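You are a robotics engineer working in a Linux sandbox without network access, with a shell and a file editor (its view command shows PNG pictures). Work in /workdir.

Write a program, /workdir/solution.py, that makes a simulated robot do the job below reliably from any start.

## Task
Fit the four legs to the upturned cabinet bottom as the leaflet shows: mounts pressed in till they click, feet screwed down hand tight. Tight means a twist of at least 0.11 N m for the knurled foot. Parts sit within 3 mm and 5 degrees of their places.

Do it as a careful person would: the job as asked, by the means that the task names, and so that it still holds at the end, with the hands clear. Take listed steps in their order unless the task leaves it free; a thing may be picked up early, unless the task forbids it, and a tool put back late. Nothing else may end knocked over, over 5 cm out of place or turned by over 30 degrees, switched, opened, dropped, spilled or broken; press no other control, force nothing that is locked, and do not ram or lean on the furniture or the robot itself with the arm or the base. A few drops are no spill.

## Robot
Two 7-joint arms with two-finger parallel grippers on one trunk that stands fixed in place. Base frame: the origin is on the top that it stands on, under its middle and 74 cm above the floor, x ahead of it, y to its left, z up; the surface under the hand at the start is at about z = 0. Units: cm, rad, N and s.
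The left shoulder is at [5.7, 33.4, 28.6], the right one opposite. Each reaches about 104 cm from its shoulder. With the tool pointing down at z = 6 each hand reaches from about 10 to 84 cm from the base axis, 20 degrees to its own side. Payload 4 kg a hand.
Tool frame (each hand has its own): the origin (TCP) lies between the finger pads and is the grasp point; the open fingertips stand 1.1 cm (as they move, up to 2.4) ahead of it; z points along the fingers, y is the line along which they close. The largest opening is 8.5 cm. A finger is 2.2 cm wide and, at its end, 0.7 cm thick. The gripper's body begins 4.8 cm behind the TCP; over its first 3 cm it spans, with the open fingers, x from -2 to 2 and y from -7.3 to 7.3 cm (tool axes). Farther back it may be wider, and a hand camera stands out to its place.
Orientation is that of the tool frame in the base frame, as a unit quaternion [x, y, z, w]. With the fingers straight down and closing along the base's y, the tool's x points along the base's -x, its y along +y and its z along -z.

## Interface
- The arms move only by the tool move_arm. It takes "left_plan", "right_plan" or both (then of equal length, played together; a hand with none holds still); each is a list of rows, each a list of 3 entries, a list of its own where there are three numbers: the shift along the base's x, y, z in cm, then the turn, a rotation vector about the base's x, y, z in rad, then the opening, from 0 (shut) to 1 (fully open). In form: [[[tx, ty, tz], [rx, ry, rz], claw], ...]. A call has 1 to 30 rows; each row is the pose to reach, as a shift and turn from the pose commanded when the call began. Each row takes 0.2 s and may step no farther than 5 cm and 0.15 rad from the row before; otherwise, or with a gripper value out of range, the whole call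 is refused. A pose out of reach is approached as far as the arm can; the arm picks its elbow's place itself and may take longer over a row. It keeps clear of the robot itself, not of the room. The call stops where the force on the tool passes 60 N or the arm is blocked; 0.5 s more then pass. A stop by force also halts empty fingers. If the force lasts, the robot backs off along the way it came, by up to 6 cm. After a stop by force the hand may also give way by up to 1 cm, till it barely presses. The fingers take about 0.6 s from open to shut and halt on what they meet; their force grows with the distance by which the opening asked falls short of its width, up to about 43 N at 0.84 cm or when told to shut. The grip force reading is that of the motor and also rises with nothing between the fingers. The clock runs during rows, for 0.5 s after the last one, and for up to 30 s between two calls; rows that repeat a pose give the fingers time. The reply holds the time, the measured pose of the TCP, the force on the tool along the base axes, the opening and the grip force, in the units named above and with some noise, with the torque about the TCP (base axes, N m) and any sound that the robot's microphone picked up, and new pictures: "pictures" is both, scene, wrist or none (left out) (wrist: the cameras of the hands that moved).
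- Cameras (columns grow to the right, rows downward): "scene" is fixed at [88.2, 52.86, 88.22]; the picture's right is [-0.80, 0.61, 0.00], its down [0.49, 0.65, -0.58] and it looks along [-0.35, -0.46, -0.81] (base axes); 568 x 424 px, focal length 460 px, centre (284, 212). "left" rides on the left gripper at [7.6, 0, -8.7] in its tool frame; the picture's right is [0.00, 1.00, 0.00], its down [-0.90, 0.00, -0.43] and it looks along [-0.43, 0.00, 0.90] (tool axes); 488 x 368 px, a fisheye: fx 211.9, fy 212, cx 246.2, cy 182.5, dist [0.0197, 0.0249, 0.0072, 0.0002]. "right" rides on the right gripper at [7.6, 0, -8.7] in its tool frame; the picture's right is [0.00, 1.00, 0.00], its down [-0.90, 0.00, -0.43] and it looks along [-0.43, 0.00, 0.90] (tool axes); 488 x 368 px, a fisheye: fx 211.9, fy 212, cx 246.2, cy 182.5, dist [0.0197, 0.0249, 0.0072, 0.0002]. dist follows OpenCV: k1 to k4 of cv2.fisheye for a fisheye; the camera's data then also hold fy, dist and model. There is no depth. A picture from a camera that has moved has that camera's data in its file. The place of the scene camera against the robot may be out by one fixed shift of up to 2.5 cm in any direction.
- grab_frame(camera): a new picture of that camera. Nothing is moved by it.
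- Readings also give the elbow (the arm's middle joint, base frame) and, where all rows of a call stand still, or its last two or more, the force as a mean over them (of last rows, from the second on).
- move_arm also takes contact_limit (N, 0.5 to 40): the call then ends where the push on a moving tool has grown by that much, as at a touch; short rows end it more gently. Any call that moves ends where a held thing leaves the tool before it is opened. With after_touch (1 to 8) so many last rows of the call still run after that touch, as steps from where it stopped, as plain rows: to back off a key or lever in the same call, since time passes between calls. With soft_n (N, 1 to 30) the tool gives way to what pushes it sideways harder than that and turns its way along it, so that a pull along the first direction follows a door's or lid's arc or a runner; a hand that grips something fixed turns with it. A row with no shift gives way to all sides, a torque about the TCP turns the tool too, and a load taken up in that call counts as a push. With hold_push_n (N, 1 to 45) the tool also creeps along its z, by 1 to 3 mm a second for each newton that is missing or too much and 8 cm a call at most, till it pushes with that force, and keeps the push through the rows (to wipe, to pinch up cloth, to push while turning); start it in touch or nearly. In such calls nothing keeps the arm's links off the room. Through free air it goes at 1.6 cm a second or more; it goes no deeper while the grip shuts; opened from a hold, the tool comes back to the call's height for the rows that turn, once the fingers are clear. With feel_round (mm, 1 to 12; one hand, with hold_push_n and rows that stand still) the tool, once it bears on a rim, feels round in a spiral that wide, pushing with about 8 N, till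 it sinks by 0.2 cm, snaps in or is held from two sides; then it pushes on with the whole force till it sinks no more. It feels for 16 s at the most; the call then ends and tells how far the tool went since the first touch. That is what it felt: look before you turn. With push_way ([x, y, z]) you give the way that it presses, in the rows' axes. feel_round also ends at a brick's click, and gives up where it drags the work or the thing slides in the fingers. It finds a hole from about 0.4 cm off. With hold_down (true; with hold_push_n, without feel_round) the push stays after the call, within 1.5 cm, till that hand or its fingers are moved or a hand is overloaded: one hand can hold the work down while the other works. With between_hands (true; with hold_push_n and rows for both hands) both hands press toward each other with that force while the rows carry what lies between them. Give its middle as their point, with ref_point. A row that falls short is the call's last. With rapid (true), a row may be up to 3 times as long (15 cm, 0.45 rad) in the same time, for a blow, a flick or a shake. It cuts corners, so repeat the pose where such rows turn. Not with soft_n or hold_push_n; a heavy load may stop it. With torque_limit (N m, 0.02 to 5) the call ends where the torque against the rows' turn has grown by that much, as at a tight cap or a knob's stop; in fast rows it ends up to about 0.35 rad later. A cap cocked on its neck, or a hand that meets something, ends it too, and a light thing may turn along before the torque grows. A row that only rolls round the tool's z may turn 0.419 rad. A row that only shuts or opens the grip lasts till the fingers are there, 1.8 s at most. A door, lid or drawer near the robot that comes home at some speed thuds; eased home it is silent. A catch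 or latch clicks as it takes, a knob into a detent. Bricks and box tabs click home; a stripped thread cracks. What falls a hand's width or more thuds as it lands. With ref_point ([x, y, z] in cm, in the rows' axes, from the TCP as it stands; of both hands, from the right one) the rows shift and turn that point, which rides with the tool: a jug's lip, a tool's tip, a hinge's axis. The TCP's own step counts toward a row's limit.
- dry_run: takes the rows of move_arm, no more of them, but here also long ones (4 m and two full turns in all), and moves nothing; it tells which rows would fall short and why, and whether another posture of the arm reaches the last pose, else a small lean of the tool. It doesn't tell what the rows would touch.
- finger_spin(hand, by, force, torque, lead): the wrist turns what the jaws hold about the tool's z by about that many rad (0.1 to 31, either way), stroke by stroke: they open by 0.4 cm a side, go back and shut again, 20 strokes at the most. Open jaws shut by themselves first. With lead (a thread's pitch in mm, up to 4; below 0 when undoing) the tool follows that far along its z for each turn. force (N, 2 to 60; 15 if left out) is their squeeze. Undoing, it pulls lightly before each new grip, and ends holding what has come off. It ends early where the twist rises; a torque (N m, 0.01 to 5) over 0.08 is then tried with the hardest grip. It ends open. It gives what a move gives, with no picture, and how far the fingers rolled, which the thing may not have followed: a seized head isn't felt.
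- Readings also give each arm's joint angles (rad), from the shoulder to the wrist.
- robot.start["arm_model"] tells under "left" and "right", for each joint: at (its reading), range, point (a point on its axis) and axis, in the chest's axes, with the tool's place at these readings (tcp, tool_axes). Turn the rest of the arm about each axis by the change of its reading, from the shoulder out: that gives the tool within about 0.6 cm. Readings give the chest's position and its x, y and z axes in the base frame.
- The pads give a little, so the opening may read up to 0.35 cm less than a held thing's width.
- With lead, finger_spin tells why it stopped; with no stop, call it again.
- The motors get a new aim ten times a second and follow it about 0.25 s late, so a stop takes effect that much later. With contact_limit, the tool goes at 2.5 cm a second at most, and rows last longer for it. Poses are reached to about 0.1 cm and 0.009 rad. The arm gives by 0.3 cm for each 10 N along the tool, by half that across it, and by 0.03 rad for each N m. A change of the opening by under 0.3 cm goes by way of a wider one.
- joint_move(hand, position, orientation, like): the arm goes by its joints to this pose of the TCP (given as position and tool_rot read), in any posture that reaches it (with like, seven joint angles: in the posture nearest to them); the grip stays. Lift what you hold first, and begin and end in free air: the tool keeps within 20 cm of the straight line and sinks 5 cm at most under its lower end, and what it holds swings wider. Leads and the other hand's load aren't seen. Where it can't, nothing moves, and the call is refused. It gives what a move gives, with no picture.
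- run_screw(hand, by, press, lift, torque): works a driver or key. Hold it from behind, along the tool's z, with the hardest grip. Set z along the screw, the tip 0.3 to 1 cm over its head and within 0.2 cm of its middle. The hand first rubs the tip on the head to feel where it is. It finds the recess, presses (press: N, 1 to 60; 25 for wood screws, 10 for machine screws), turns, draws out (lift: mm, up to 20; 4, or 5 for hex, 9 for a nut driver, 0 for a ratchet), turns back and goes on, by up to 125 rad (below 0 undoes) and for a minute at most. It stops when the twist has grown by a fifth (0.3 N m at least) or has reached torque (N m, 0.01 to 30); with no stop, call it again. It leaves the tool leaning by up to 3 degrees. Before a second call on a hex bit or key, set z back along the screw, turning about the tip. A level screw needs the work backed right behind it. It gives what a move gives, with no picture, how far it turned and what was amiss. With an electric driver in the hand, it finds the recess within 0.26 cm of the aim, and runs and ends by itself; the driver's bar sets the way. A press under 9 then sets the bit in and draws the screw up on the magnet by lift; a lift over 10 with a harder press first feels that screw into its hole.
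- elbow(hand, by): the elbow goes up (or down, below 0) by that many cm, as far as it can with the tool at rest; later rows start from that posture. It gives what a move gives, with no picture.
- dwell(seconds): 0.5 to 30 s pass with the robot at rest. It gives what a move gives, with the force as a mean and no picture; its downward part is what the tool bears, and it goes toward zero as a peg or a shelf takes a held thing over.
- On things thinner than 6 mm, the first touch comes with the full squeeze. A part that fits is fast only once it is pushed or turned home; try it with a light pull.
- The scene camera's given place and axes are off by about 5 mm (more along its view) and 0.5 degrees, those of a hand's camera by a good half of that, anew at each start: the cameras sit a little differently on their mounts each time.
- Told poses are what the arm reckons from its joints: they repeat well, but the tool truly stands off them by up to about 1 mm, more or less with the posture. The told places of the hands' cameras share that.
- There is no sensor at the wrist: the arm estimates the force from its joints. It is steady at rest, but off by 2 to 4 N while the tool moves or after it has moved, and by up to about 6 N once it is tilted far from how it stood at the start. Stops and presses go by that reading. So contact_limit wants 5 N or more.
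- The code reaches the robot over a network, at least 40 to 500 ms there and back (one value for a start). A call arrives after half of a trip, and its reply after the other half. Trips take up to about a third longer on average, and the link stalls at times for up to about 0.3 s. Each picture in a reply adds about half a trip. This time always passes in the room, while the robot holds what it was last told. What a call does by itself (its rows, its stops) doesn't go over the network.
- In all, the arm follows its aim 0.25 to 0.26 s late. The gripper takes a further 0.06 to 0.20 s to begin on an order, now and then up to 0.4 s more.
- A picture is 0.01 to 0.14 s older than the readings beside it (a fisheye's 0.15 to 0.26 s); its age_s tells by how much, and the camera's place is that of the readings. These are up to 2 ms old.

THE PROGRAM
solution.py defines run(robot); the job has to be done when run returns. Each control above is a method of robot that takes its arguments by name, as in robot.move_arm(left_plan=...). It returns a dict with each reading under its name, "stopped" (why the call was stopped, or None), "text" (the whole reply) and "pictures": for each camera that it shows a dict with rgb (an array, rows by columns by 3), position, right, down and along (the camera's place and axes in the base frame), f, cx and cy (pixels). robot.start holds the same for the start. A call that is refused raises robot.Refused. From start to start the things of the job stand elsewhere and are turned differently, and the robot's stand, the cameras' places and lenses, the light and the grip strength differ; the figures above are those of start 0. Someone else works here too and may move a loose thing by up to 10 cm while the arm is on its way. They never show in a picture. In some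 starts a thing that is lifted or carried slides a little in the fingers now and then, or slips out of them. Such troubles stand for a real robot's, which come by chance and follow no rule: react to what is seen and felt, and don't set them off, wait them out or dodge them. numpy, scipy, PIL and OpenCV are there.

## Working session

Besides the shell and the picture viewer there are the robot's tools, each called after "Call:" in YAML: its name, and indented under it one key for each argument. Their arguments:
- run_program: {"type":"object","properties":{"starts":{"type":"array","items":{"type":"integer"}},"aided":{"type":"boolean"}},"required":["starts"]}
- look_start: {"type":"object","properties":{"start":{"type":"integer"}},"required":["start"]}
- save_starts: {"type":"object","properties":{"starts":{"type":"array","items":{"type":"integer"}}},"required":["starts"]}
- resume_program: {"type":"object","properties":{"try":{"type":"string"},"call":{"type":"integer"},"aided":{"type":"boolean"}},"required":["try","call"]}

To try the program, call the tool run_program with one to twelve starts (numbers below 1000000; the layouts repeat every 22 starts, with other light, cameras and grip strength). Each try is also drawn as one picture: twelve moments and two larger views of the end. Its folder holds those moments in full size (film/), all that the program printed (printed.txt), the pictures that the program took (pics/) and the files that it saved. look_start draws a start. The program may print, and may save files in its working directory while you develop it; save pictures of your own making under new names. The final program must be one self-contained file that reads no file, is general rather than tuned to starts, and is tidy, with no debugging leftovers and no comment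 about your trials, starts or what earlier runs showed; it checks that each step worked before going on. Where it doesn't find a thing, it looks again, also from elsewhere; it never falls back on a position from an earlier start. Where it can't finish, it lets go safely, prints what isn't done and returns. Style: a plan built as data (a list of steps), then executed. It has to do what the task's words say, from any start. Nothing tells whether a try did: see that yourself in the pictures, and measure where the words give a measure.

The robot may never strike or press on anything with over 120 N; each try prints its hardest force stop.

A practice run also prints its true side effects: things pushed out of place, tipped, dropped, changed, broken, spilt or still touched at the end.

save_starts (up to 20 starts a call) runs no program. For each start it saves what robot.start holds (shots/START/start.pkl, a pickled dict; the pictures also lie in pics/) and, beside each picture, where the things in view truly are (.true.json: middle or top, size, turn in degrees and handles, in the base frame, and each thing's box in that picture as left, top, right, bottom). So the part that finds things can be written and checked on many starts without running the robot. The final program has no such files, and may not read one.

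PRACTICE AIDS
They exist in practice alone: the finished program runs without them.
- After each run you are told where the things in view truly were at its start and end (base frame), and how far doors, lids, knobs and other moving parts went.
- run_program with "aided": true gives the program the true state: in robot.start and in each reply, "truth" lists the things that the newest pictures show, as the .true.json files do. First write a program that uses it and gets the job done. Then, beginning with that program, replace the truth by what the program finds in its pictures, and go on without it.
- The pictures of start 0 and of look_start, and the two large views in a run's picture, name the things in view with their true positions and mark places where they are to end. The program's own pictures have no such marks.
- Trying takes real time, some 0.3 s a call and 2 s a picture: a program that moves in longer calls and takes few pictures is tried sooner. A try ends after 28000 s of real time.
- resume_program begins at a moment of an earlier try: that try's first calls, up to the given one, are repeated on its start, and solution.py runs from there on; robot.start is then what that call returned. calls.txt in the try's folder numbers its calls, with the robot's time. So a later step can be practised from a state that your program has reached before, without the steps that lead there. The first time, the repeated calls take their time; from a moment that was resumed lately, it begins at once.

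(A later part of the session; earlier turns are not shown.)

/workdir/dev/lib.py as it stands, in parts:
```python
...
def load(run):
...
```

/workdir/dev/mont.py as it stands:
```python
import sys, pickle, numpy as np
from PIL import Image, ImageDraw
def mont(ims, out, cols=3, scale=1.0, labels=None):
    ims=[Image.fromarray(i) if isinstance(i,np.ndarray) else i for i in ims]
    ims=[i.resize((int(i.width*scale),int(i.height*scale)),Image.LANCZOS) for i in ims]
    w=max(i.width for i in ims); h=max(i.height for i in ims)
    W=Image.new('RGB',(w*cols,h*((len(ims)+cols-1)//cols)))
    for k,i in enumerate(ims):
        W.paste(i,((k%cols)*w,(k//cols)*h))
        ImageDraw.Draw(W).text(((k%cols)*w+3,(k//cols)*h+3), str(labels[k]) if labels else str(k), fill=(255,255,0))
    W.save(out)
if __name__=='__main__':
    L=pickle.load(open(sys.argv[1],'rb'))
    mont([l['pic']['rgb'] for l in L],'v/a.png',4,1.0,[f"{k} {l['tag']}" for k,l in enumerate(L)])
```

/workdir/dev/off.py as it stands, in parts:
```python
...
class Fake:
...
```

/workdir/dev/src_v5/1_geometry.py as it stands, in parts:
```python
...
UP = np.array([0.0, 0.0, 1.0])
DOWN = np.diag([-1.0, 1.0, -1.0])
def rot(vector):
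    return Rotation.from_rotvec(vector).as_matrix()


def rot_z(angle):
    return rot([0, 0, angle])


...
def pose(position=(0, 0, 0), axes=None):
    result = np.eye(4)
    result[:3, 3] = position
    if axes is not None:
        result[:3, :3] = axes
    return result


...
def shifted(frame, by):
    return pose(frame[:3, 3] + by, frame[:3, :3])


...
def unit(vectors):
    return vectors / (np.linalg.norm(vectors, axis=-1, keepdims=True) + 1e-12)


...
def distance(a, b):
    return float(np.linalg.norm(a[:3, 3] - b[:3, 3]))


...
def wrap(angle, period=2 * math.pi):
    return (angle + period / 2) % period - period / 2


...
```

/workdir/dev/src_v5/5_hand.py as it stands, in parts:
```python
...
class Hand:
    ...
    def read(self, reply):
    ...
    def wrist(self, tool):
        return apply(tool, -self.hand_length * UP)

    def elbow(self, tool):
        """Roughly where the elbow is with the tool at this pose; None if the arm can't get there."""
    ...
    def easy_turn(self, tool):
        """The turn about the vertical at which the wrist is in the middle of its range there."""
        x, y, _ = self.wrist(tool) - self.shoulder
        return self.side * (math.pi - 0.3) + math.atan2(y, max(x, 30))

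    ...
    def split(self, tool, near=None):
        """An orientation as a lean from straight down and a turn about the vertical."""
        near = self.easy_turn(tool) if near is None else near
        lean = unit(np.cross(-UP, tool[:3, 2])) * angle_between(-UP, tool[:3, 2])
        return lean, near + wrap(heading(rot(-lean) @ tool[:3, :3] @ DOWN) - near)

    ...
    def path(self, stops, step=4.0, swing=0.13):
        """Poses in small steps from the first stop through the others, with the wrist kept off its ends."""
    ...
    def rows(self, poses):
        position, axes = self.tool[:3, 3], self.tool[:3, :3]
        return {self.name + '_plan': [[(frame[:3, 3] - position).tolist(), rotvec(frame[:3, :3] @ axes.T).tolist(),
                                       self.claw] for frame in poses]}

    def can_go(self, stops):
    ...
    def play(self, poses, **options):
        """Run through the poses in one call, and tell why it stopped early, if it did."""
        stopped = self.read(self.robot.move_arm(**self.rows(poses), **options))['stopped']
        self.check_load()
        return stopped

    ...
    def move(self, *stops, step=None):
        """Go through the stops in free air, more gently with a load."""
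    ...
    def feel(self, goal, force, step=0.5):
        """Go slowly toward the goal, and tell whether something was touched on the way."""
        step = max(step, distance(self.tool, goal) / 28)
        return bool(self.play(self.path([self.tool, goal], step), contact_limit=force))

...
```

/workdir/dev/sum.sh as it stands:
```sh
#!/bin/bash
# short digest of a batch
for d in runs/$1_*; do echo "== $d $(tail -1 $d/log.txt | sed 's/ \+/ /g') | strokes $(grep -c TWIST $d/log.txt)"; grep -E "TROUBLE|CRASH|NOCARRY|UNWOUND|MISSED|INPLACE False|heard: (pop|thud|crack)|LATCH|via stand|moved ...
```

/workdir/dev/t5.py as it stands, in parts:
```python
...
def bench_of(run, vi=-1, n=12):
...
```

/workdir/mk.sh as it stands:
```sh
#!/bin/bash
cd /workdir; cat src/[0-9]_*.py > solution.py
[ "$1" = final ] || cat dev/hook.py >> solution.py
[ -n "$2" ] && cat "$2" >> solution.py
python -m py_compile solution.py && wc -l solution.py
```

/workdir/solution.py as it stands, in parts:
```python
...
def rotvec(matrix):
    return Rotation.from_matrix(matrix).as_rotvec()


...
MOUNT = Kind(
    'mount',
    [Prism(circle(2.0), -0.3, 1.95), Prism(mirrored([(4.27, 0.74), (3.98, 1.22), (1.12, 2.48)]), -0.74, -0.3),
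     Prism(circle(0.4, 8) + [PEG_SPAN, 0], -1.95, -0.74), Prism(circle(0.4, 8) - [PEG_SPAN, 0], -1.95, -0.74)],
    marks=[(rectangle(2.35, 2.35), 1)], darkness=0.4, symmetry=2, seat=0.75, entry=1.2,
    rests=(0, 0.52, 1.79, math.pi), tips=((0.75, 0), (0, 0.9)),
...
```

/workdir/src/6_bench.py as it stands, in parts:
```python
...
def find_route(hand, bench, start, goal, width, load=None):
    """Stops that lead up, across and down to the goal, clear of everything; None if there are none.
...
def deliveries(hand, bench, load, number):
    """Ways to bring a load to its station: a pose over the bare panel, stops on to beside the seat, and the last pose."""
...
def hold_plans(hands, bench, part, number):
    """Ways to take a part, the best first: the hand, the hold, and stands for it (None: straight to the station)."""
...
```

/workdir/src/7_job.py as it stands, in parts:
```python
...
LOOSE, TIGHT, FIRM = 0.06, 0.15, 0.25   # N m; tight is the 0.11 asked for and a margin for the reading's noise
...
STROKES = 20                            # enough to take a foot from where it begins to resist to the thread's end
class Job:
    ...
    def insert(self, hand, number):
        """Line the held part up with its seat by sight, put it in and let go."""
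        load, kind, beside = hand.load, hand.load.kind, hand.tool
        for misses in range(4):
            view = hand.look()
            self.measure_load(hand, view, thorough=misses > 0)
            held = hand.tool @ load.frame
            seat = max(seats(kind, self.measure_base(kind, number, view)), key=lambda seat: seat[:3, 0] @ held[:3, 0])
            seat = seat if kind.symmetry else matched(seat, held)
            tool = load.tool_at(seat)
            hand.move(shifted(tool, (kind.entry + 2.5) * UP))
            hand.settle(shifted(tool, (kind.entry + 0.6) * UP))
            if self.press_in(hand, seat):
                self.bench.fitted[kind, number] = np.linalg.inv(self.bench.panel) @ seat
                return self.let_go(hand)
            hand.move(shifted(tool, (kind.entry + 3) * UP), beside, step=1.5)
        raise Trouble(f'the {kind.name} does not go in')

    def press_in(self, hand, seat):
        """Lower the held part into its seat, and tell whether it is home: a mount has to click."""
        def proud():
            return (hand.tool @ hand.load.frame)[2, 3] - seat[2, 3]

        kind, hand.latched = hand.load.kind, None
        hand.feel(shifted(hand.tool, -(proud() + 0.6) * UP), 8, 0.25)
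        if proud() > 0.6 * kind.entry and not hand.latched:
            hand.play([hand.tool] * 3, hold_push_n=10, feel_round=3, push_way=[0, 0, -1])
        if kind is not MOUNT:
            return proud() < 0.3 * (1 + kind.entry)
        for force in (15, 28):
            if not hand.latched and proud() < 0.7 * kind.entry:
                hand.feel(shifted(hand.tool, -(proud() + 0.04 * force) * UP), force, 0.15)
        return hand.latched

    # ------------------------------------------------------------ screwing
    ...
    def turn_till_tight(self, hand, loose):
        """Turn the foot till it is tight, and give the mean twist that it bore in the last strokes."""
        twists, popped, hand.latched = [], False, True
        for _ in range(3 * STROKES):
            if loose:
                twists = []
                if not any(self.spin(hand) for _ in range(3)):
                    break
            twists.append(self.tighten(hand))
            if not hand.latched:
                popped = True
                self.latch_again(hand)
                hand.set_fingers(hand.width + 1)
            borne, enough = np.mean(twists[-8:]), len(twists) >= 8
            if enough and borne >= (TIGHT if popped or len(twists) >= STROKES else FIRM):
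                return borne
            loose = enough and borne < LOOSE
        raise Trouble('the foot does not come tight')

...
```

```bash
cd /workdir; cp -r src dev/src_v6; bash dev/sum.sh 030 | cut -c1-170; cat dev/t13.py; python dev/t13.py 030
```

```text
== runs/030_start112 1939.6 #854 END real 2255 cpu 118 | strokes 80
 249.3 #151 TROUBLE the mount slipped out of the right hand q 0.91 v34
 367.1 #218 v53 load moved 0.64 [-1. -0. -0.] op 4.0 q 0.89 mount [49.7 -1.91 7.01] yaw -90.0 tilt 0.8 | err [-0.1 -0.01 0.01] yaw 0.0 tilt 0.8
 479.2 #275 PICK left 2 via stand leg [28.5 31.91 1.53] yaw -100.2 tilt 89.8 | err [ 0.1 0.11 -0.07] yaw -0.2 tilt -0.2
 547.1 #306 PICK right 2 via stand leg [ 53.22 -10.17 4.39] yaw 180.0 tilt 90.0 | err [ 0.02 -0.07 -0.01] yaw -0.0 tilt 0.0
 952.3 #480 TROUBLE the foot is no longer where it was q 0.05 v88
1619.3 #730 PICK left 3 via stand foot [58.26 40.57 3.06] yaw -0.5 tilt 179.0 | err [0.06 0.07 0.16] yaw -0.0 tilt -1.0
== runs/030_start232 1915.3 #771 END real 2114 cpu 65 | strokes 80
 191.7 #104 PICK right 1 via stand mount [ 73.56 -33.15 2.22] yaw 83.7 tilt 101.7 | err [ 0.06 0.05 -0.18] yaw -0.3 tilt -0.3
 268.1 #143 v35 load moved 0.96 [-3. -0. -0.] op 4.0 q 0.90 mount [49.86 -6.86 6.76] yaw 89.6 tilt 2.9 | err [0.06 0.04 0.06] yaw -0.4 tilt -0.1
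 391.4 #208 NOCARRY left [0.239, 1.019, 0.485, 0.942, -0.838, 1.398, -1.201]
1505.2 #616 TROUBLE the foot slipped out of the left hand q 0.94 v83
== runs/030_start400 1636.4 #701 END real 1899 cpu 67 | strokes 81
 400.0 #236 v50 load moved 1.47 [1. 1. 0.] op 3.26 q 0.78 leg [52.13 6.04 8.41] yaw 0.6 tilt 1.4 | err [ 0.03 -0.06 0.01] yaw 0.6 tilt 0.4
1258.1 #545 TROUBLE the foot slipped out of the left hand q 0.91 v71
== runs/030_start401 1542.3 #636 END real 1813 cpu 46 | strokes 80
== runs/030_start402 1572.8 #660 END real 1820 cpu 45 | strokes 80
1256.7 #538 PICK left 3 via stand foot [34.78 28.79 1.76] yaw -22.7 tilt 58.2 | err [-0.12 -0.01 -0.14] yaw -0.0 tilt -1.8
== runs/030_start403 1820.0 #713 END real 2069 cpu 65 | strokes 84
 248.3 #131 TROUBLE the mount slipped out of the right hand q 0.91 v31
 568.1 #285 v65 load moved 0.65 [-1. -1. -1.] op 3.26 q 0.06 leg [39.11 -3.49 11.84] yaw -1.2 tilt 0.6 | err [-0.09 0.11 -0.36] yaw -1.2 tilt 0.6
== runs/030_start404 1699.0 #681 END real 1979 cpu 45 | strokes 96
== runs/030_start406 2095.2 #836 END real 2276 cpu 118 | strokes 83
 373.6 #192 TROUBLE the leg slipped out of the left hand q 0.73 v41
 778.2 #388 TROUBLE the foot slipped out of the right hand q 0.89 v89
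== runs/030_start407 1777.9 #655 END real 2035 cpu 45 | strokes 87
== runs/030_start408 1710.6 #711 END real 1946 cpu 56 | strokes 83
 173.8 #104 PICK right 1 via stand mount [ 73.63 -33.15 2.25] yaw 83.7 tilt 101.8 | err [ 0.13 0.05 -0.15] yaw -0.3 tilt -0.2
 354.9 #207 NOCARRY left [0.119, 0.998, 0.169, 0.929, -0.583, 1.309, -1.3]
1056.0 #466 finger_spin {'hand': 'left', 'by': 28, 'force': 5, 'torque': 0.06, 'lead': 4.0} [62.15, 4.36, 13.86] F [0.2, 1.6, 1.6] Mz -0.16 op 6.75 ['
1061.5 #469 LATCH_AGAIN
== runs/030_start409 1888.0 #701 END real 2100 cpu 44 | strokes 98
import pickle, numpy as np, glob, sys, re
for d in sorted(sum([glob.glob('runs/%s_*'%a) for a in sys.argv[1:]],[])):
    try: V=pickle.load(open(d+'/views.pkl','rb'))
    except Exception: continue
    log=open(d+'/log.txt').read().split('\n')
    for i,l in enumerate(log):
        if 'SCREW_DOWN' in l:
            tw=[];rolled=0;views=[];c0=int(l.split()[1][1:])
            c1=None
            for m in log[i+1:]:
                if 'TWIST' in m: tw.append(float(m.split()[3]))
                r=re.search(r'rolled: ([\d.]+)',m)
                if r: rolled+=float(r.group(1))
                if 'INPLACE' in m:
                    views.append(int(m.split()[1][1:]))
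                    if len(views)==2: break
                if 'TROUBLE' in m: break
            if len(views)<2: continue
            out=[]
            for c in views:
                v=[v for v in V if v['call']<=c][-1]
                T=v['truth']; p=v['tool'][:2,3]
                f=min([t for t in T if t['name']=='knurled foot'],key=lambda t:np.linalg.norm(np.array(t['centre'][:2])-p))
                g=min([t for t in T if t['name']=='cabinet leg'],key=lambda t:np.linalg.norm(np.array(t['centre'][:2])-p))
                out.append((f['yaw'],g['yaw'],f['centre'][2]))
            (f0,g0,z0),(f1,g1,z1)=out
            w=lambda a:(a+180)%360-180
            print(d[5:],'foot turned %6.1f leg %5.1f rel %6.1f  z %.2f %.2f rolled %.2f (%.0f)'%(w(f0-f1),w(g0-g1),w(f0-f1-(g0-g1)),z0,z1,rolled,w(np.degrees(rolled))),tw)
030_start112 foot turned    2.0 leg   3.0 rel   -1.0  z 12.70 11.10 rolled 24.82 (-18) [0.01, 0.16, 0.25, 0.25, 0.14, 0.13, 0.1, 0.17, -0.01, 0.03, 0.21, 0.42, 0.24, 0.14, -0.01, 0.19, 0.21, 0.3, 0.08, 0.28]
030_start112 foot turned    3.0 leg   3.0 rel    0.0  z 12.70 11.10 rolled 24.80 (-19) [0.02, 0.07, 0.14, 0.2, 0.2, 0.22, 0.14, 0.18, 0.15, 0.17, 0.18, 0.16, 0.17, 0.13, 0.2, 0.2, 0.19, 0.21, 0.27, 0.22]
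030_start112 foot turned   -2.0 leg   2.0 rel   -4.0  z 12.70 11.10 rolled 24.89 (-14) [0.06, 0.05, 0.24, 0.06, -0.07, 0.18, 0.29, 0.27, 0.05, 0.25, 0.25, 0.18, 0.35, 0.09, 0.22, 0.22, 0.4, 0.16, 0.14, 0.19]
030_start112 foot turned    1.0 leg   2.0 rel   -1.0  z 12.70 11.10 rolled 24.82 (-18) [0.0, 0.14, 0.12, 0.16, 0.19, 0.18, 0.19, 0.17, 0.23, 0.18, 0.19, 0.18, 0.18, 0.22, 0.16, 0.19, 0.15, 0.15, 0.25, 0.17]
030_start232 foot turned    0.0 leg   2.0 rel   -2.0  z 12.70 11.10 rolled 24.82 (-18) [0.02, 0.11, 0.06, 0.19, 0.04, 0.19, 0.18, -0.01, 0.32, 0.18, 0.21, 0.19, 0.17, 0.31, 0.18, 0.27, 0.08, 0.21, 0.1, 0.23]
030_start232 foot turned    3.0 leg   3.0 rel    0.0  z 12.70 11.10 rolled 24.80 (-19) [-0.02, 0.07, 0.17, 0.09, 0.14, 0.2, 0.18, 0.31, 0.19, 0.11, 0.2, 0.26, 0.13, 0.29, 0.21, 0.13, 0.15, 0.14, 0.15, 0.27]
030_start232 foot turned    2.0 leg   2.0 rel    0.0  z 12.70 11.10 rolled 24.63 (-29) [-0.03, 0.17, 0.27, 0.17, 0.12, 0.05, 0.13, 0.17, 0.16, 0.29, 0.18, 0.05, 0.07, 0.13, 0.15, 0.28, 0.26, 0.25, 0.26, 0.21]
030_start232 foot turned    0.0 leg   2.0 rel   -2.0  z 12.70 11.10 rolled 24.64 (-28) [0.0, 0.02, 0.15, 0.18, 0.13, 0.22, 0.18, 0.15, 0.16, 0.13, 0.16, 0.23, 0.25, 0.17, 0.12, 0.15, 0.27, 0.15, 0.17, 0.19]
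030_start400 foot turned   -3.0 leg   2.0 rel   -5.0  z 12.70 11.10 rolled 24.82 (-18) [0.01, 0.06, 0.07, 0.17, 0.15, 0.32, 0.09, 0.16, 0.19, 0.11, 0.15, 0.12, 0.09, 0.16, 0.07, 0.18, 0.29, 0.09, 0.15, 0.12, 0.2]
030_start400 foot turned    3.0 leg   2.0 rel    1.0  z 12.70 11.10 rolled 24.80 (-19) [-0.04, -0.01, -0.01, 0.33, 0.27, 0.11, 0.26, 0.24, 0.19, 0.08, 0.06, 0.15, 0.17, 0.19, 0.24, 0.13, 0.16, 0.19, 0.26, 0.11]
030_start400 foot turned    2.0 leg   3.0 rel   -1.0  z 12.70 11.10 rolled 24.45 (-39) [0.01, 0.02, 0.18, 0.07, 0.26, 0.17, 0.09, 0.14, 0.25, 0.09, 0.38, 0.24, 0.17, 0.17, 0.09, 0.11, 0.19, 0.24, 0.3, 0.27]
030_start400 foot turned    2.0 leg   3.0 rel   -1.0  z 12.70 11.10 rolled 24.82 (-18) [-0.03, 0.14, 0.14, 0.08, 0.17, 0.13, 0.29, 0.26, 0.19, 0.22, 0.23, 0.17, 0.34, 0.18, 0.2, 0.21, 0.25, 0.18, 0.23, 0.16]
030_start401 foot turned    2.0 leg   2.0 rel    0.0  z 12.70 11.10 rolled 24.82 (-18) [-0.02, 0.2, 0.15, 0.23, 0.12, 0.16, -0.01, 0.18, 0.23, 0.21, 0.19, 0.2, 0.18, 0.25, 0.22, 0.18, 0.11, 0.13, 0.18, 0.16]
030_start401 foot turned    3.0 leg   2.0 rel    1.0  z 12.70 11.10 rolled 24.80 (-19) [-0.02, 0.11, 0.23, 0.12, 0.19, 0.2, 0.18, 0.18, 0.21, 0.13, 0.15, 0.12, 0.18, 0.17, 0.17, 0.13, 0.18, 0.13, 0.21, 0.3]
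030_start401 foot turned    1.0 leg   3.0 rel   -2.0  z 12.70 11.10 rolled 24.63 (-29) [0.01, -0.01, 0.09, 0.13, 0.21, 0.13, 0.18, 0.11, 0.3, 0.17, 0.18, 0.2, 0.19, 0.15, 0.09, 0.19, 0.25, 0.11, 0.2, 0.16]
030_start401 foot turned   -2.0 leg   3.0 rel   -5.0  z 12.70 11.10 rolled 24.64 (-28) [-0.01, 0.02, 0.19, 0.16, 0.2, 0.13, 0.14, 0.14, 0.18, 0.13, 0.07, 0.23, 0.15, 0.13, 0.22, 0.14, 0.13, 0.17, 0.22, 0.23]
030_start402 foot turned    3.0 leg   2.0 rel    1.0  z 12.70 11.10 rolled 24.82 (-18) [0.02, 0.05, 0.09, 0.34, 0.08, 0.17, 0.19, 0.13, 0.1, 0.14, 0.14, 0.14, 0.16, 0.18, 0.2, 0.18, 0.25, 0.19, 0.18, 0.17]
030_start402 foot turned   -4.0 leg   2.0 rel   -6.0  z 12.70 11.10 rolled 24.80 (-19) [0.19, 0.09, 0.13, -0.11, 0.5, -0.13, 0.2, 0.31, 0.17, 0.08, 0.36, 0.21, 0.12, 0.16, 0.09, 0.18, 0.05, 0.22, 0.16, 0.26]
030_start402 foot turned    1.0 leg   2.0 rel   -1.0  z 12.70 11.10 rolled 24.45 (-39) [0.01, 0.09, 0.12, 0.22, 0.12, 0.2, 0.1, 0.07, 0.19, 0.16, 0.18, 0.12, 0.28, 0.15, 0.04, 0.1, 0.17, 0.18, 0.19, 0.19]
030_start402 foot turned    2.0 leg   2.0 rel    0.0  z 12.70 11.10 rolled 24.84 (-17) [-0.01, -0.08, 0.0, 0.16, 0.14, 0.26, 0.18, 0.2, 0.11, 0.21, 0.1, 0.28, 0.08, 0.3, 0.21, 0.14, 0.14, 0.14, 0.03, 0.17]
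030_start403 foot turned    3.0 leg   2.0 rel    1.0  z 12.70 11.10 rolled 24.82 (-18) [0.02, 0.07, 0.14, 0.23, 0.07, 0.17, 0.19, 0.17, 0.18, 0.15, 0.15, 0.22, 0.21, 0.17, 0.08, 0.22, 0.14, 0.2, 0.31, 0.25]
030_start403 foot turned    0.0 leg   2.0 rel   -2.0  z 12.70 11.10 rolled 24.30 (-48) [0.01, 0.15, 0.19, 0.12, 0.11, 0.15, 0.17, 0.15, 0.18, 0.17, 0.12, 0.15, 0.15, 0.2, 0.21, 0.18, 0.16, 0.2, 0.22, 0.19]
030_start403 foot turned    0.0 leg   3.0 rel   -3.0  z 12.70 11.10 rolled 24.89 (-14) [-0.02, 0.23, 0.2, 0.16, 0.12, 0.27, 0.12, 0.14, 0.23, 0.18, 0.15, 0.18, 0.16, 0.18, 0.06, 0.15, 0.13, 0.16, 0.3, 0.04, 0.14, 0.15, 0.11, 0.23]
030_start403 foot turned    2.0 leg   2.0 rel    0.0  z 12.70 11.10 rolled 24.82 (-18) [0.02, 0.11, 0.16, 0.13, 0.18, 0.13, 0.2, 0.18, 0.12, 0.13, 0.17, 0.21, 0.2, 0.17, 0.23, 0.21, 0.18, 0.2, 0.19, 0.22]
030_start404 foot turned   -4.0 leg   2.0 rel   -6.0  z 12.70 11.10 rolled 24.82 (-18) [0.0, 0.03, 0.21, 0.05, 0.14, 0.16, 0.09, 0.15, 0.27, 0.16, 0.18, 0.16, 0.06, 0.03, 0.06, 0.16, 0.21, 0.14, 0.28, 0.03, 0.05, -0.02, 0.21, 0.13, 0.08, 0.01, 0.12, 0.14, 0.05, 0.11, 0.24, 0.11, 0.19, 0.11, 0.2, 0.23]
030_start404 foot turned   -3.0 leg   2.0 rel   -5.0  z 12.70 11.10 rolled 24.30 (-48) [-0.02, 0.12, 0.19, -0.01, 0.11, 0.25, 0.11, 0.06, 0.12, 0.16, 0.17, 0.16, 0.19, 0.06, 0.22, 0.15, 0.21, 0.13, 0.15, 0.24]
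030_start404 foot turned    0.0 leg   2.0 rel   -2.0  z 12.70 11.10 rolled 24.89 (-14) [-0.06, 0.0, 0.22, 0.06, 0.15, 0.17, 0.19, 0.16, 0.24, 0.14, 0.25, 0.19, 0.17, 0.22, 0.18, 0.19, 0.15, 0.06, 0.18, 0.24]
030_start404 foot turned    2.0 leg   3.0 rel   -1.0  z 12.70 11.10 rolled 24.82 (-18) [-0.01, 0.13, 0.14, 0.15, 0.23, 0.18, 0.14, 0.12, 0.15, 0.21, 0.28, 0.17, 0.15, 0.22, 0.19, 0.2, 0.24, 0.23, 0.2, 0.19]
030_start406 foot turned    2.0 leg   2.0 rel    0.0  z 12.70 11.10 rolled 24.82 (-18) [0.03, 0.01, 0.25, 0.16, 0.19, 0.34, 0.23, 0.14, 0.15, 0.19, 0.22, 0.15, 0.2, 0.21, 0.11, 0.23, 0.15, 0.36, 0.31, 0.05]
030_start406 foot turned    1.0 leg   2.0 rel   -1.0  z 12.70 11.10 rolled 24.30 (-48) [0.03, -0.01, 0.22, 0.34, 0.27, 0.2, 0.25, 0.0, 0.16, 0.27, 0.25, 0.13, 0.15, 0.18, 0.12, 0.23, 0.1, 0.19, 0.27, 0.02]
030_start406 foot turned    2.0 leg   2.0 rel    0.0  z 12.70 11.10 rolled 24.89 (-14) [0.0, 0.04, 0.07, 0.03, 0.27, 0.24, 0.11, -0.01, 0.18, 0.21, 0.25, 0.21, 0.33, 0.21, 0.33, 0.19, 0.29]
030_start406 foot turned   -4.0 leg   2.0 rel   -6.0  z 12.70 11.10 rolled 24.82 (-18) [0.03, 0.1, 0.13, -0.04, 0.34, 0.06, 0.24, 0.13, 0.21, 0.08, 0.08, 0.27, 0.12, 0.09, 0.22, 0.15, 0.15, 0.07, 0.12, 0.05, 0.07, 0.12, 0.2, 0.16, 0.15, 0.36]
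030_start407 foot turned    2.0 leg   3.0 rel   -1.0  z 12.70 11.10 rolled 24.82 (-18) [-0.01, 0.11, 0.23, 0.2, 0.18, 0.16, 0.18, 0.19, 0.23, 0.23, 0.13, 0.22, 0.23, 0.14, 0.16, 0.14, 0.25, 0.18, 0.16, 0.21]
030_start407 foot turned   -3.0 leg   2.0 rel   -5.0  z 12.70 11.10 rolled 24.30 (-48) [0.08, 0.21, 0.11, 0.01, 0.04, 0.2, -0.01, 0.08, 0.07, 0.19, 0.24, 0.28, 0.2, 0.22, -0.06, -0.07, -0.03, 0.13, 0.09, 0.29, 0.24, 0.06, -0.01, 0.32, 0.22]
030_start407 foot turned    1.0 leg   3.0 rel   -2.0  z 12.70 11.10 rolled 24.91 (-13) [-0.02, 0.13, 0.15, 0.16, 0.15, 0.19, 0.2, 0.16, 0.11, 0.17, 0.18, 0.23, 0.17, 0.15, 0.15, 0.13, 0.18, 0.17, 0.17, 0.21]
030_start407 foot turned    0.0 leg   3.0 rel   -3.0  z 12.70 11.10 rolled 24.82 (-18) [-0.02, 0.23, 0.26, 0.13, 0.22, 0.18, 0.0, -0.01, 0.22, 0.1, 0.06, 0.08, 0.22, 0.0, 0.29, -0.01, 0.04, 0.1, 0.17, 0.36, 0.18, 0.18]
030_start408 foot turned    1.0 leg   3.0 rel   -2.0  z 12.70 11.10 rolled 24.82 (-18) [-0.01, 0.09, 0.21, 0.2, 0.15, 0.19, 0.19, 0.18, 0.01, 0.27, 0.14, 0.26, 0.1, 0.08, 0.27, 0.2, 0.26, 0.16, 0.19, 0.2]
030_start408 foot turned    4.0 leg   3.0 rel    1.0  z 12.70 11.10 rolled 24.84 (-17) [-0.01, 0.04, -0.06, 0.08, 0.0, 0.06, 0.24, 0.12, 0.06, 0.08, 0.47, 0.36, 0.44, 0.31, 0.38, 0.36]
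030_start408 foot turned    1.0 leg   2.0 rel   -1.0  z 12.70 11.10 rolled 24.63 (-29) [-0.04, 0.06, 0.08, 0.17, 0.08, 0.22, 0.21, 0.18, 0.11, 0.16, 0.17, 0.24, 0.24, 0.07, 0.12, 0.05, 0.13, 0.15, 0.08, 0.14, 0.08, 0.21, 0.25, 0.09, 0.12, 0.22, 0.18]
030_start408 foot turned   -2.0 leg   2.0 rel   -4.0  z 12.70 11.10 rolled 24.64 (-28) [0.08, 0.09, 0.04, 0.23, 0.07, 0.2, 0.32, 0.33, 0.21, 0.23, 0.04, 0.12, 0.25, 0.22, 0.16, 0.19, 0.18, 0.07, 0.02, 0.11]
030_start409 foot turned    3.0 leg   3.0 rel    0.0  z 12.70 11.10 rolled 24.85 (-16) [0.03, 0.09, 0.16, 0.2, 0.22, -0.03, 0.18, 0.03, 0.23, 0.06, 0.06, 0.03, 0.14, -0.04, 0.04, 0.11, 0.13, -0.05, 0.13, 0.16, 0.2, 0.07, 0.12, 0.25, 0.26, 0.31, 0.23, 0.22, 0.2, 0.02, 0.4, 0.25, 0.3, 0.29, 0.15, 0.26, 0.05, 0.14]
030_start409 foot turned    2.0 leg   3.0 rel   -1.0  z 12.70 11.10 rolled 24.80 (-19) [0.0, 0.14, 0.13, 0.17, 0.18, 0.18, 0.22, 0.19, 0.19, 0.19, 0.19, 0.16, 0.19, 0.25, 0.18, 0.18, 0.18, 0.25, 0.32, 0.23]
030_start409 foot turned   -1.0 leg   2.0 rel   -3.0  z 12.70 11.10 rolled 24.45 (-39) [0.01, 0.24, -0.03, 0.12, 0.25, -0.03, 0.14, 0.13, 0.21, 0.23, 0.2, 0.22, 0.34, 0.3, 0.06, 0.28, 0.15, 0.15, 0.26, 0.29]
030_start409 foot turned   -3.0 leg   2.0 rel   -5.0  z 12.70 11.10 rolled 24.82 (-18) [0.02, 0.03, 0.19, 0.19, 0.14, 0.2, 0.15, 0.16, 0.13, 0.21, 0.13, 0.12, 0.23, 0.16, 0.18, 0.2, 0.15, 0.11, 0.08, 0.17]
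```

```bash
cd /workdir; grep -B7 -A8 NOCARRY runs/030_start408/log.txt | cut -c1-330; echo; grep -A14 "#466" runs/030_start408/log.txt | cut -c1-400
```

```text
 345.9 #199 PICK left 0 direct leg [69.42 16.41  5.  ] yaw 8.2 tilt 0.3 | err [ 0.12  0.01 -0.2 ] yaw -0.8 tilt 0.3
 350.9 #202      move_arm {'contact_limit': 10} [69.42, 16.96, 8.29] F [1.1, 2.3, 1.9] Mz -0.34 op 4.93 []
 354.9 #204      move_arm {'contact_limit': 20} [69.42, 16.91, 12.28] F [-0.1, 3.0, 0.5] Mz -0.1 op 3.28 []
 354.9 #204   picked lean 24 turn 4.6 op 3.28 load [ 0.81 -0.    3.18] pitch 24 q [0.119, 0.998, 0.169, 0.929, -0.583, 1.309, -1.3]
 354.9 #205     dry ['left : row 9, 10, 11, 15, 16, 17, 18, 19, 20 (row 9: joint 7 at its end ; short by 0.4 cm and 0.698 rad; another posture of the arm reaches the last p'] q [0.119, 0.998, 0.169, 0.929, -0.583, 1.309, -1.3]
 354.9 #206     dry ['left : row 13, 14, 15, 19, 20, 21, 22, 23, 24 (row 13: joint 7 at its end ; short by 0.4 cm and 0.698 rad; another posture of the arm reaches the last'] q [0.119, 0.998, 0.169, 0.929, -0.583, 1.309, -1.3]
 354.9 #207     dry ['left : row 9, 10, 11, 17, 18, 19, 20, 21, 22 (row 9: joint 7 at its end ; short by 0.5 cm and 0.733 rad; another posture of the arm reaches the last p'] q [0.119, 0.998, 0.169, 0.929, -0.583, 1.309, -1.3]
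 354.9 #207 NOCARRY left [0.119, 0.998, 0.169, 0.929, -0.583, 1.309, -1.3]
 354.9 #207 PUT_DOWN
 354.9 #208   CARRY leg [[69.4, 16.4, 4.8], [69.4, 16.4, 6.6], [53.1, 16.4, 6.6], [48.1, -7.0, 6.6]]
 366.3 #211   v44 load moved 0.12 [0. 0. 2.] op 3.28 q 0.90 leg [48.23 -7.05 10.84] yaw -162.7 tilt 0.4 | err [ 0.13  0.05 -0.16] yaw 1.3 tilt 0.4
 370.7 #213      move_arm {'contact_limit': 7} [48.0, -7.57, 10.07] F [-0.5, 1.3, 3.8] Mz -0.07 op 3.28 []
 374.8 #217     dry ['left : row 1, 2 (row 1: joint 6 at its end ; short by 6.2 cm and 0.0 rad; another posture of the arm reaches the last pose)'] q [0.876, 1.141, -0.204, 0.49, 0.429, 1.868, 0.625]
 400.6 #231 closer views (45, 48) panel [53.13 -7.    2.64] leaflet [22.03 -6.  ] spots [[45.0, 1.0], [45.0, -15.0]]
 400.6 #231     st leg [48.06 -7.09  6.83] yaw 15.9 tilt 0.1 | err [ 0.06  0.01 -0.17] yaw -0.1 tilt 0.1 q 0.86
 417.4 #233 PICK right 0 direct leg [48.06 -7.09  6.83] yaw 15.9 tilt 0.1 | err [ 0.06  0.01 -0.17] yaw -0.1 tilt 0.1

1056.0 #466      finger_spin {'hand': 'left', 'by': 28, 'force': 5, 'torque': 0.06, 'lead': 4.0} [62.15, 4.36, 13.86] F [0.2, 1.6, 1.6] Mz -0.16 op 6.75 ['heard: pop', 'fingers rolled: 0.035', 'strokes: 2', 'stopped: the twist at the wrist rose to the torque asked for']
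1061.5 #469   TWIST 0.06 False
1061.5 #469 LATCH_AGAIN
1064.9 #471      move_arm {'contact_limit': 15} [62.22, 4.29, 13.9] F [-2.3, 3.8, 11.7] Mz -0.13 op 5.41 ['heard: snap']
1072.7 #475   TWIST 0.08 True
1078.6 #478   TWIST 0.47 True
1084.5 #481   TWIST 0.36 True
1090.4 #484   TWIST 0.44 True
1096.1 #487   TWIST 0.31 True
1102.2 #490   TWIST 0.38 True
1108.7 #493   TWIST 0.36 True
1113.8 #497   INPLACE True q 0.80 off [ 0.09 -0.08 -1.44] foot [62.36  4.18 11.15] yaw 33.7 tilt 1.4 | err [ 0.16 -0.02  0.05] yaw 0.0 tilt 1.4
1121.0 #501 PICK right 2 direct foot [ 60.39 -45.64   2.74] yaw 2.7 tilt 2.0 | err [ 0.09  0.06 -0.16] yaw -0.0 tilt 2.0
1125.8 #504      move_arm {'contact_limit': 10} [60.24, -45.68, 5.1] F [0.7, 3.1, 3.2] Mz 0.22 op 6.91 []
1129.7 #506      move_arm {'contact_limit': 20} [60.29, -45.69, 9.15] F [0.9, 1.7, 0.0] Mz 0.04 op 5.41 []
```

```bash
cd /workdir; cat > dev/t21.py <<'EOF'
exec(open('/workdir/dev/off.py').read())
job = Job(Fake(12)); H = {h.name: h for h in job.hands}
rows = []
for run in sorted(glob.glob('runs/030_*')):
    if not os.path.exists(run + '/joints.pkl'): continue
    for n, h, p, q, j, e in pickle.load(open(run + '/joints.pkl', 'rb')):
        hand = H[h]; tool = pose(p, Rotation.from_quat(q).as_matrix())
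        lean, turn = hand.split(tool)
        pred = hand.side * (hand.easy_turn(tool) - turn)
        def q7(elbow):
            axis = unit(np.cross(hand.wrist(tool) - elbow, tool[:3, 2])) @ tool[:3, :3]
            return math.atan2(axis[0], axis[1])
        el = hand.elbow(tool)
        rows.append((run[5:], n, hand.side, np.linalg.norm(lean), j[6], pred, q7(np.array(e)), q7(el) if el is not None else np.nan, *j[:6], *p))
for side in (1, -1):
    R = np.array([r[2:] for r in rows if r[2] == side and r[1] > 60])
    for lo, hi in ((0, 0.1), (0.1, 0.3), (0.3, 0.6), (0.6, 2)):
        S = R[(R[:, 1] >= lo) & (R[:, 1] < hi)]
        if not len(S): continue
        print(side, lo, len(S), 'err', np.percentile(wrap(S[:, 2] - S[:, 3]), [0, 5, 50, 95, 100]).round(2), '+', np.percentile(wrap(S[:, 2] + S[:, 3]), [5, 50, 95]).round(2), 'exact', np.percentile(wrap(S[:, 2] - S[:, 4]), [0, 50, 100]).round(2), np.percentile(wrap(S[:, 2] + S[:, 4]), [0, 50, 100]).round(2), 'model', np.nanpercentile(wrap(S[:, 5] - S[:, 4]), [0, 5, 50, 95, 100]).round(2))
for r in rows:
    if r[0] == '030_start408' and 196 < r[1] < 220: print(r[1], np.round(r[3:], 2))
EOF
python dev/t21.py
```

```text
1 0 2891 err [-0.44 -0.27  0.12  0.4   0.73] + [-2.35 -0.16  1.38] exact [-3.13 -3.12 -3.04] [-3.14  0.09  3.14] model [-0.41 -0.07  0.2   0.59  0.77]
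1 0.1 257 err [-0.3  -0.2   0.18  0.35  0.48] + [-1.68 -0.71  1.28] exact [-3.13 -3.12 -3.07] [-3.14  1.7   3.13] model [-0.17 -0.05  0.15  0.53  0.6 ]
1 0.3 115 err [-0.69 -0.3   0.28  0.68  0.79] + [-3.04  0.12  2.01] exact [-3.13 -3.12 -3.06] [-3.01 -1.97  3.08] model [-0.2  -0.18  0.02  0.56  0.71]
1 0.6 35 err [-1.99 -1.91  0.13  1.75  1.91] + [-2.92  1.41  2.99] exact [-3.13 -3.12  3.12] [-2.69 -1.72  1.85] model [-0.17 -0.12  0.02  0.87  0.88]
-1 0 2806 err [-0.72 -0.05  0.49  0.72  1.15] + [-1.7   1.67  2.8 ] exact [-3.14 -0.41  3.13] [-3.13 -3.12 -3.03] model [-1.12 -0.37  0.17  0.4   0.84]
-1 0.1 376 err [-0.21 -0.06  0.3   0.5   0.66] + [-1.87 -1.16  2.69] exact [-3.04  1.71  3.08] [-3.13 -3.12 -2.93] model [-0.73 -0.46 -0.    0.22  0.36]
-1 0.3 41 err [0.   0.04 0.5  1.05 1.13] + [-2.38  0.2   1.68] exact [-3.08 -1.49  2.18] [-3.13 -3.12 -3.04] model [-0.06 -0.05  0.02  0.34  0.46]
-1 0.6 29 err [0.1  0.19 0.49 0.81 0.82] + [-2.23  1.36  1.57] exact [-1.13  1.61  2.02] [-3.13 -0.05 -0.02] model [-0.01 -0.    0.61  1.    1.18]
197 [  0.     0.11  -0.     3.05   2.84  -0.85   0.41  -0.55   1.46   0.22   1.33  46.02 -54.01  28.94]
199 [ 0.42 -1.27 -1.78  1.84  1.79  0.09  1.    0.18  0.9  -0.58  1.35 69.74 18.96 12.76]
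200 [ 0.42 -1.27 -1.78  1.85  1.79  0.09  1.    0.18  0.9  -0.58  1.35 69.75 18.97 12.81]
201 [ 0.42 -1.27 -1.78  1.85  1.79  0.09  1.    0.18  0.9  -0.58  1.35 69.75 18.97 12.8 ]
202 [ 0.42 -1.26 -1.82  1.86  1.8   0.12  1.04  0.16  0.97 -0.6   1.24 69.42 16.96  8.29]
203 [ 0.42 -1.26 -1.82  1.86  1.8   0.12  1.04  0.16  0.97 -0.6   1.23 69.4  16.94  8.27]
204 [ 0.42 -1.3  -1.82  1.82  1.77  0.12  1.    0.17  0.93 -0.58  1.31 69.42 16.91 12.28]
209 [ 0.09 -0.34 -0.59  2.78  2.83  0.6   0.74 -0.07  1.32  0.11  1.15 50.14  2.25 14.06]
210 [ 0.42  0.59  0.36 -2.57 -2.48  0.83  1.09 -0.22  0.69  0.43  1.73 48.15 -7.54 14.08]
211 [ 0.42  0.59  0.36 -2.57 -2.48  0.83  1.09 -0.22  0.69  0.43  1.73 48.14 -7.53 14.08]
212 [ 0.42  0.56  0.36 -2.59 -2.5   0.83  1.11 -0.22  0.73  0.43  1.68 48.03 -7.47 11.59]
213 [ 0.42  0.56  0.36 -2.61 -2.51  0.83  1.12 -0.22  0.74  0.43  1.65 48.   -7.57 10.07]
214 [ 0.42  0.56  0.36 -2.61 -2.51  0.83  1.13 -0.22  0.74  0.43  1.65 48.03 -7.57  9.94]
215 [ 0.42  0.61  0.34 -2.55 -2.48  0.87  1.15 -0.21  0.53  0.43  1.82 48.05 -9.64 14.57]
216 [ 0.42  0.62  0.34 -2.54 -2.47  0.88  1.14 -0.2   0.49  0.43  1.87 48.05 -9.56 16.52]
219 [ 0.    0.36  0.   -2.8  -2.84 -0.05  0.26  0.16  1.62 -0.04  1.27 45.99 39.96 29.  ]
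```

```bash
cd /workdir; cat > dev/t22.py <<'EOF'
__name__ = 'x'
exec(open('/workdir/dev/t5.py').read())
run = 'runs/030_start408'
job, b = bench_of(run, 43)
hand = job.hands[1]
n, h, p, q, j, e = [r for r in pickle.load(open(run + '/joints.pkl', 'rb')) if r[0] == 204][0]
hand.tool = pose(p, Rotation.from_quat(q).as_matrix()); hand.joints = j
part = min(b.loose, key=lambda p: distance(p.frame, hand.tool))
h2, hold, stands = next(hold_plans(job.hands, b, part, 0)); b.loose.remove(part); print(hold.pitch, h2.name)
for middle, onward, tool in deliveries(hand, b, hold, 0):
    stops = find_route(hand, b, hand.tool, middle, hold.width, hold)
    P = hand.path([hand.tool, *stops, *onward, tool], 30, 0.9)
    turn = hand.split(hand.tool, hand.easy_turn(hand.tool) - j[6])[1]
    for i, f in enumerate(P):
        lean, turn = hand.split(f, turn); print(i + 1, f[:3, 3], lean, '%.2f pred q7 %.2f' % (turn, hand.easy_turn(f) - turn))
    print()
EOF
python dev/t22.py
```

```text
0.4188790204831315 left
1 [69.42 16.91 13.16] [-0.42  0.04  0.  ] 4.60 pred q7 -1.82
2 [69.42 16.91 13.16] [-0.42  0.04  0.  ] 4.60 pred q7 -1.82
3 [53.13 16.91 13.16] [-0.42  0.04  0.  ] 4.60 pred q7 -1.84
4 [53.13 16.91 13.16] [-0.42  0.04  0.  ] 4.60 pred q7 -1.84
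5 [53.5  13.39 13.16] [-0.37 -0.02  0.  ] 3.90 pred q7 -1.25
6 [53.88  9.88 13.16] [-0.33 -0.08  0.  ] 3.21 pred q7 -0.66
7 [54.25  6.36 13.16] [-0.28 -0.15  0.  ] 2.52 pred q7 -0.08
8 [54.62  2.85 13.16] [-0.24 -0.21  0.  ] 1.82 pred q7 0.51
9 [54.99 -0.67 13.16] [-0.2  -0.28  0.  ] 1.13 pred q7 1.11
10 [55.37 -4.18 13.16] [-0.15 -0.34  0.  ] 0.43 pred q7 1.70
11 [55.74 -7.7  13.16] [-0.11 -0.4   0.  ] -0.26 pred q7 2.31
12 [55.74 -7.7  13.16] [-0.11 -0.4   0.  ] -0.26 pred q7 2.31
13 [55.74 -7.7  15.82] [-0.11 -0.4   0.  ] -0.26 pred q7 2.31
14 [55.74 -7.7  15.82] [-0.11 -0.4   0.  ] -0.26 pred q7 2.31
15 [ 67.95 -19.74  15.82] [-0.11 -0.4   0.  ] -0.26 pred q7 2.31
16 [ 67.95 -19.74  15.82] [-0.11 -0.4   0.  ] -0.26 pred q7 2.31
17 [ 61.67 -18.06  12.82] [-0.11 -0.4   0.  ] -0.26 pred q7 2.26
18 [ 61.67 -18.06  12.82] [-0.11 -0.4   0.  ] -0.26 pred q7 2.26
```

```bash
cd /workdir; cat > dev/x4.py <<'EOF'

def run(robot):
    job = Job(robot); h = job.hands[1]; h.claw = 0
    print(h.tool[:3, 3], h.joints)
    up = shifted(h.tool, 10 * UP); h.move(up)
    goal = pose([55.74, -7.7, 22], rot([-0.11, -0.4, 0]) @ rot_z(-0.26) @ DOWN)
    P = h.path([h.tool, goal], 30, 0.9)
    rows = h.rows(P)['left_plan']
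    print(robot.dry_run(left_plan=rows)['text'][:300])
    last = np.zeros(3)
    for r in rows:
        v = np.array(r[1]); w = v - 2 * math.pi * unit(v)
        last = min((v, w), key=lambda x: np.linalg.norm(x - last)); r[1] = last.tolist()
    print(np.round([r[1] for r in rows], 2))
    print(robot.dry_run(left_plan=rows)['text'][:300])
    h.move(goal); print(h.tool[:3, 3], h.joints)
EOF
./mk.sh final dev/x4.py
```

```text
1538 solution.py
```

Call:
resume_program:
  try: "runs/030_start408"
  call: 204
  aided: true

```text
start 408: the program ran to its end; ended at 367 s after 5 calls; force stops 0; side effects: lg leg3 is still touched; picture: runs/031_start408/film.png
truly, at the start (base frame, cm): cabinet leg middle [63.2, 31.8, 5.2], turned -51.0 degrees; cabinet leg middle [43.1, 35.7, 5.2], turned -20.0 degrees; cabinet leg middle [37.6, 30.6, 5.2], turned 103.0 degrees; cabinet leg middle [69.3, 16.4, 5.2], turned 99.0 degrees; leg mount middle [31.5, -37.6, 2.0], turned 96.0 degrees; leg mount middle [70.2, -44.4, 2.4], turned 53.0 degrees; leg mount middle [73.5, -33.2, 2.4], turned 84.0 degrees; leg mount middle [54.4, -32.0, 3.1], turned 106.0 degrees; knurled foot middle [45.7, -39.1, 2.9], turned -162.0 degrees; knurled foot middle [60.3, -45.7, 2.9], turned 16.0 degrees; knurled foot middle [35.0, 22.1, 2.0], turned 8.0 degrees; knurled foot middle [53.3, 31.2, 2.9], turned 90.0 degrees; leg leaflet middle [22.2, -6.2, 13.3], turned 92.0 degrees; cabinet bottom panel middle [53.0, -7.0, 1.8], turned 90.0 degrees; leg job board middle [53.5, -7.0, 1.9], turned 90.0 degrees
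truly, at the end (base frame, cm): cabinet leg middle [63.2, 31.8, 5.2], turned -51.0 degrees; cabinet leg middle [43.1, 35.7, 5.2], turned -20.0 degrees; cabinet leg middle [37.6, 30.6, 5.2], turned 103.0 degrees; cabinet leg middle [56.2, -7.9, 18.9], turned -179.0 degrees; leg mount middle [43.8, -18.2, 3.5], turned 90.0 degrees; leg mount middle [43.8, 4.2, 3.5], turned 90.0 degrees; leg mount middle [62.2, 4.2, 3.5], turned 90.0 degrees; leg mount middle [62.2, -18.2, 3.5], turned 90.0 degrees; knurled foot middle [45.7, -39.1, 2.9], turned -162.0 degrees; knurled foot middle [60.3, -45.7, 2.9], turned 16.0 degrees; knurled foot middle [35.0, 22.1, 2.0], turned 8.0 degrees; knurled foot middle [53.3, 31.2, 2.9], turned 90.0 degrees; cabinet bottom panel middle [53.0, -7.0, 1.8], turned 90.0 degrees; leg job board middle [53.5, -7.0, 1.9], turned 90.0 degrees; crew t-shirt middle [41.9, -66.7, 4.6], its own corners (two of the hem, then the upper outer ends) [[28.6, -67.1, 0.6], [42.7, -65.2, 0.5], [32.4, -76.9, 0.8], [33.9, -61.2, 0.5]], the middle of its top edge [55.2, -69.9, 1.3], 14% lying open; leg leaflet middle [22.2, -6.2, 13.3], turned 92.0 degrees
[69.41 16.94 12.29] [0.119, 0.998, 0.169, 0.929, -0.583, 1.309, -1.3]
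left hand would fall short: row 4, 5, 6 (row 4: joint 7 at its end (1 is at the shoulder); short by 0.8 cm and 1.047 rad; another posture of the arm reaches the last pose)
[[ 0.04 -0.38 -0.74]
 [ 0.13 -0.69 -1.5 ]
 [ 0.23 -0.92 -2.29]
 [ 0.32 -0.99 -3.12]
 [ 0.32 -0.8  -4.  ]
 [ 0.   -0.03 -4.86]
 [ 0.   -0.03 -4.86]]
every row is in reach
[55.79 -7.77 21.98] [0.473, 0.691, -0.564, 1.346, 0.74, 0.948, 2.159]
```

```bash
cd /workdir; python - <<'EOF'
def sub(f, a, b):
    s = open(f).read(); assert s.count(a) == 1, (f, a, s.count(a)); open(f, 'w').write(s.replace(a, b))
sub('src/5_hand.py', """        position, axes = self.tool[:3, 3], self.tool[:3, :3]
        return {self.name + '_plan': [[(frame[:3, 3] - position).tolist(), rotvec(frame[:3, :3] @ axes.T).tolist(),
                                       self.claw] for frame in poses]}
""", '''        """The poses as a plan for this hand, whose turns run on past half a circle without a jump."""
        rows, turn = [], np.zeros(3)
        for frame in poses:
            short = rotvec(frame[:3, :3] @ self.tool[:3, :3].T)
            long = short - 2 * math.pi * unit(short)
            turn = short if np.linalg.norm(short - turn) < np.linalg.norm(long - turn) else long
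            rows.append([(frame[:3, 3] - self.tool[:3, 3]).tolist(), turn.tolist(), self.claw])
        return {self.name + '_plan': rows}
''')
sub('src/7_job.py', """        for _ in range(3 * STROKES):""", """        for _ in range(4 * STROKES):""")
sub('src/7_job.py', """            borne, enough = np.mean(twists[-8:]), len(twists) >= 8
            if enough and borne >= (TIGHT if popped or len(twists) >= STROKES else FIRM):
                return borne
            loose = enough and borne < LOOSE
""", """            borne, at_end = np.mean(twists[-8:]), len(twists) >= STROKES
            if len(twists) >= 8 and borne >= (TIGHT if popped or at_end else FIRM):
                return borne
            loose = at_end and borne < LOOSE
""")
sub('src/7_job.py', """        load, kind, beside = hand.load, hand.load.kind, hand.tool
""", """        load, kind, beside = hand.load, hand.load.kind, hand.tool
        hand.latched = kind is not MOUNT
""")
sub('src/7_job.py', '''        """Lower the held part into its seat, and tell whether it is home: a mount has to click."""
        def proud():
            return (hand.tool @ hand.load.frame)[2, 3] - seat[2, 3]

        kind, hand.latched = hand.load.kind, None
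        hand.feel(shifted(hand.tool, -(proud() + 0.6) * UP), 8, 0.25)
        if proud() > 0.6 * kind.entry and not hand.latched:
            hand.play([hand.tool] * 3, hold_push_n=10, feel_round=3, push_way=[0, 0, -1])
        if kind is not MOUNT:
            return proud() < 0.3 * (1 + kind.entry)
        for force in (15, 28):
            if not hand.latched and proud() < 0.7 * kind.entry:
                hand.feel(shifted(hand.tool, -(proud() + 0.04 * force) * UP), force, 0.15)
        return hand.latched
''', '''        """Lower the held part into its seat, and tell whether it is home and the station's mount has clicked."""
        def proud():
            return (hand.tool @ hand.load.frame)[2, 3] - seat[2, 3]

        def is_home():
            return hand.latched and (kind is MOUNT or proud() < 0.3 * (1 + kind.entry))

        kind = hand.load.kind
        hand.feel(shifted(hand.tool, -(proud() + 0.6) * UP), 8, 0.25)
        if proud() > 0.6 * kind.entry and not is_home():
            hand.play([hand.tool] * 3, hold_push_n=10, feel_round=3, push_way=[0, 0, -1])
        for force in (15, 28):
            if not hand.latched and proud() < 0.7 * kind.entry:
                hand.feel(shifted(hand.tool, -(proud() + 0.04 * force) * UP), force, 0.15)
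        return is_home()
''')
EOF
./mk.sh final; awk 'length > 120 {print FILENAME": "FNR": "length}' src/*.py; python -m pyflakes solution.py 2>&1 | head; python -m pycodestyle --max-line-length=120 solution.py 2>&1 | head -3
```

```text
1529 solution.py
src/2_things.py: 49: 132
src/4_parts.py: 141: 123
src/6_bench.py: 181: 122
src/7_job.py: 187: 123
src/7_job.py: 206: 127
src/7_job.py: 257: 123
python3.13: No module named pyflakes
python3.13: No module named pycodestyle
```

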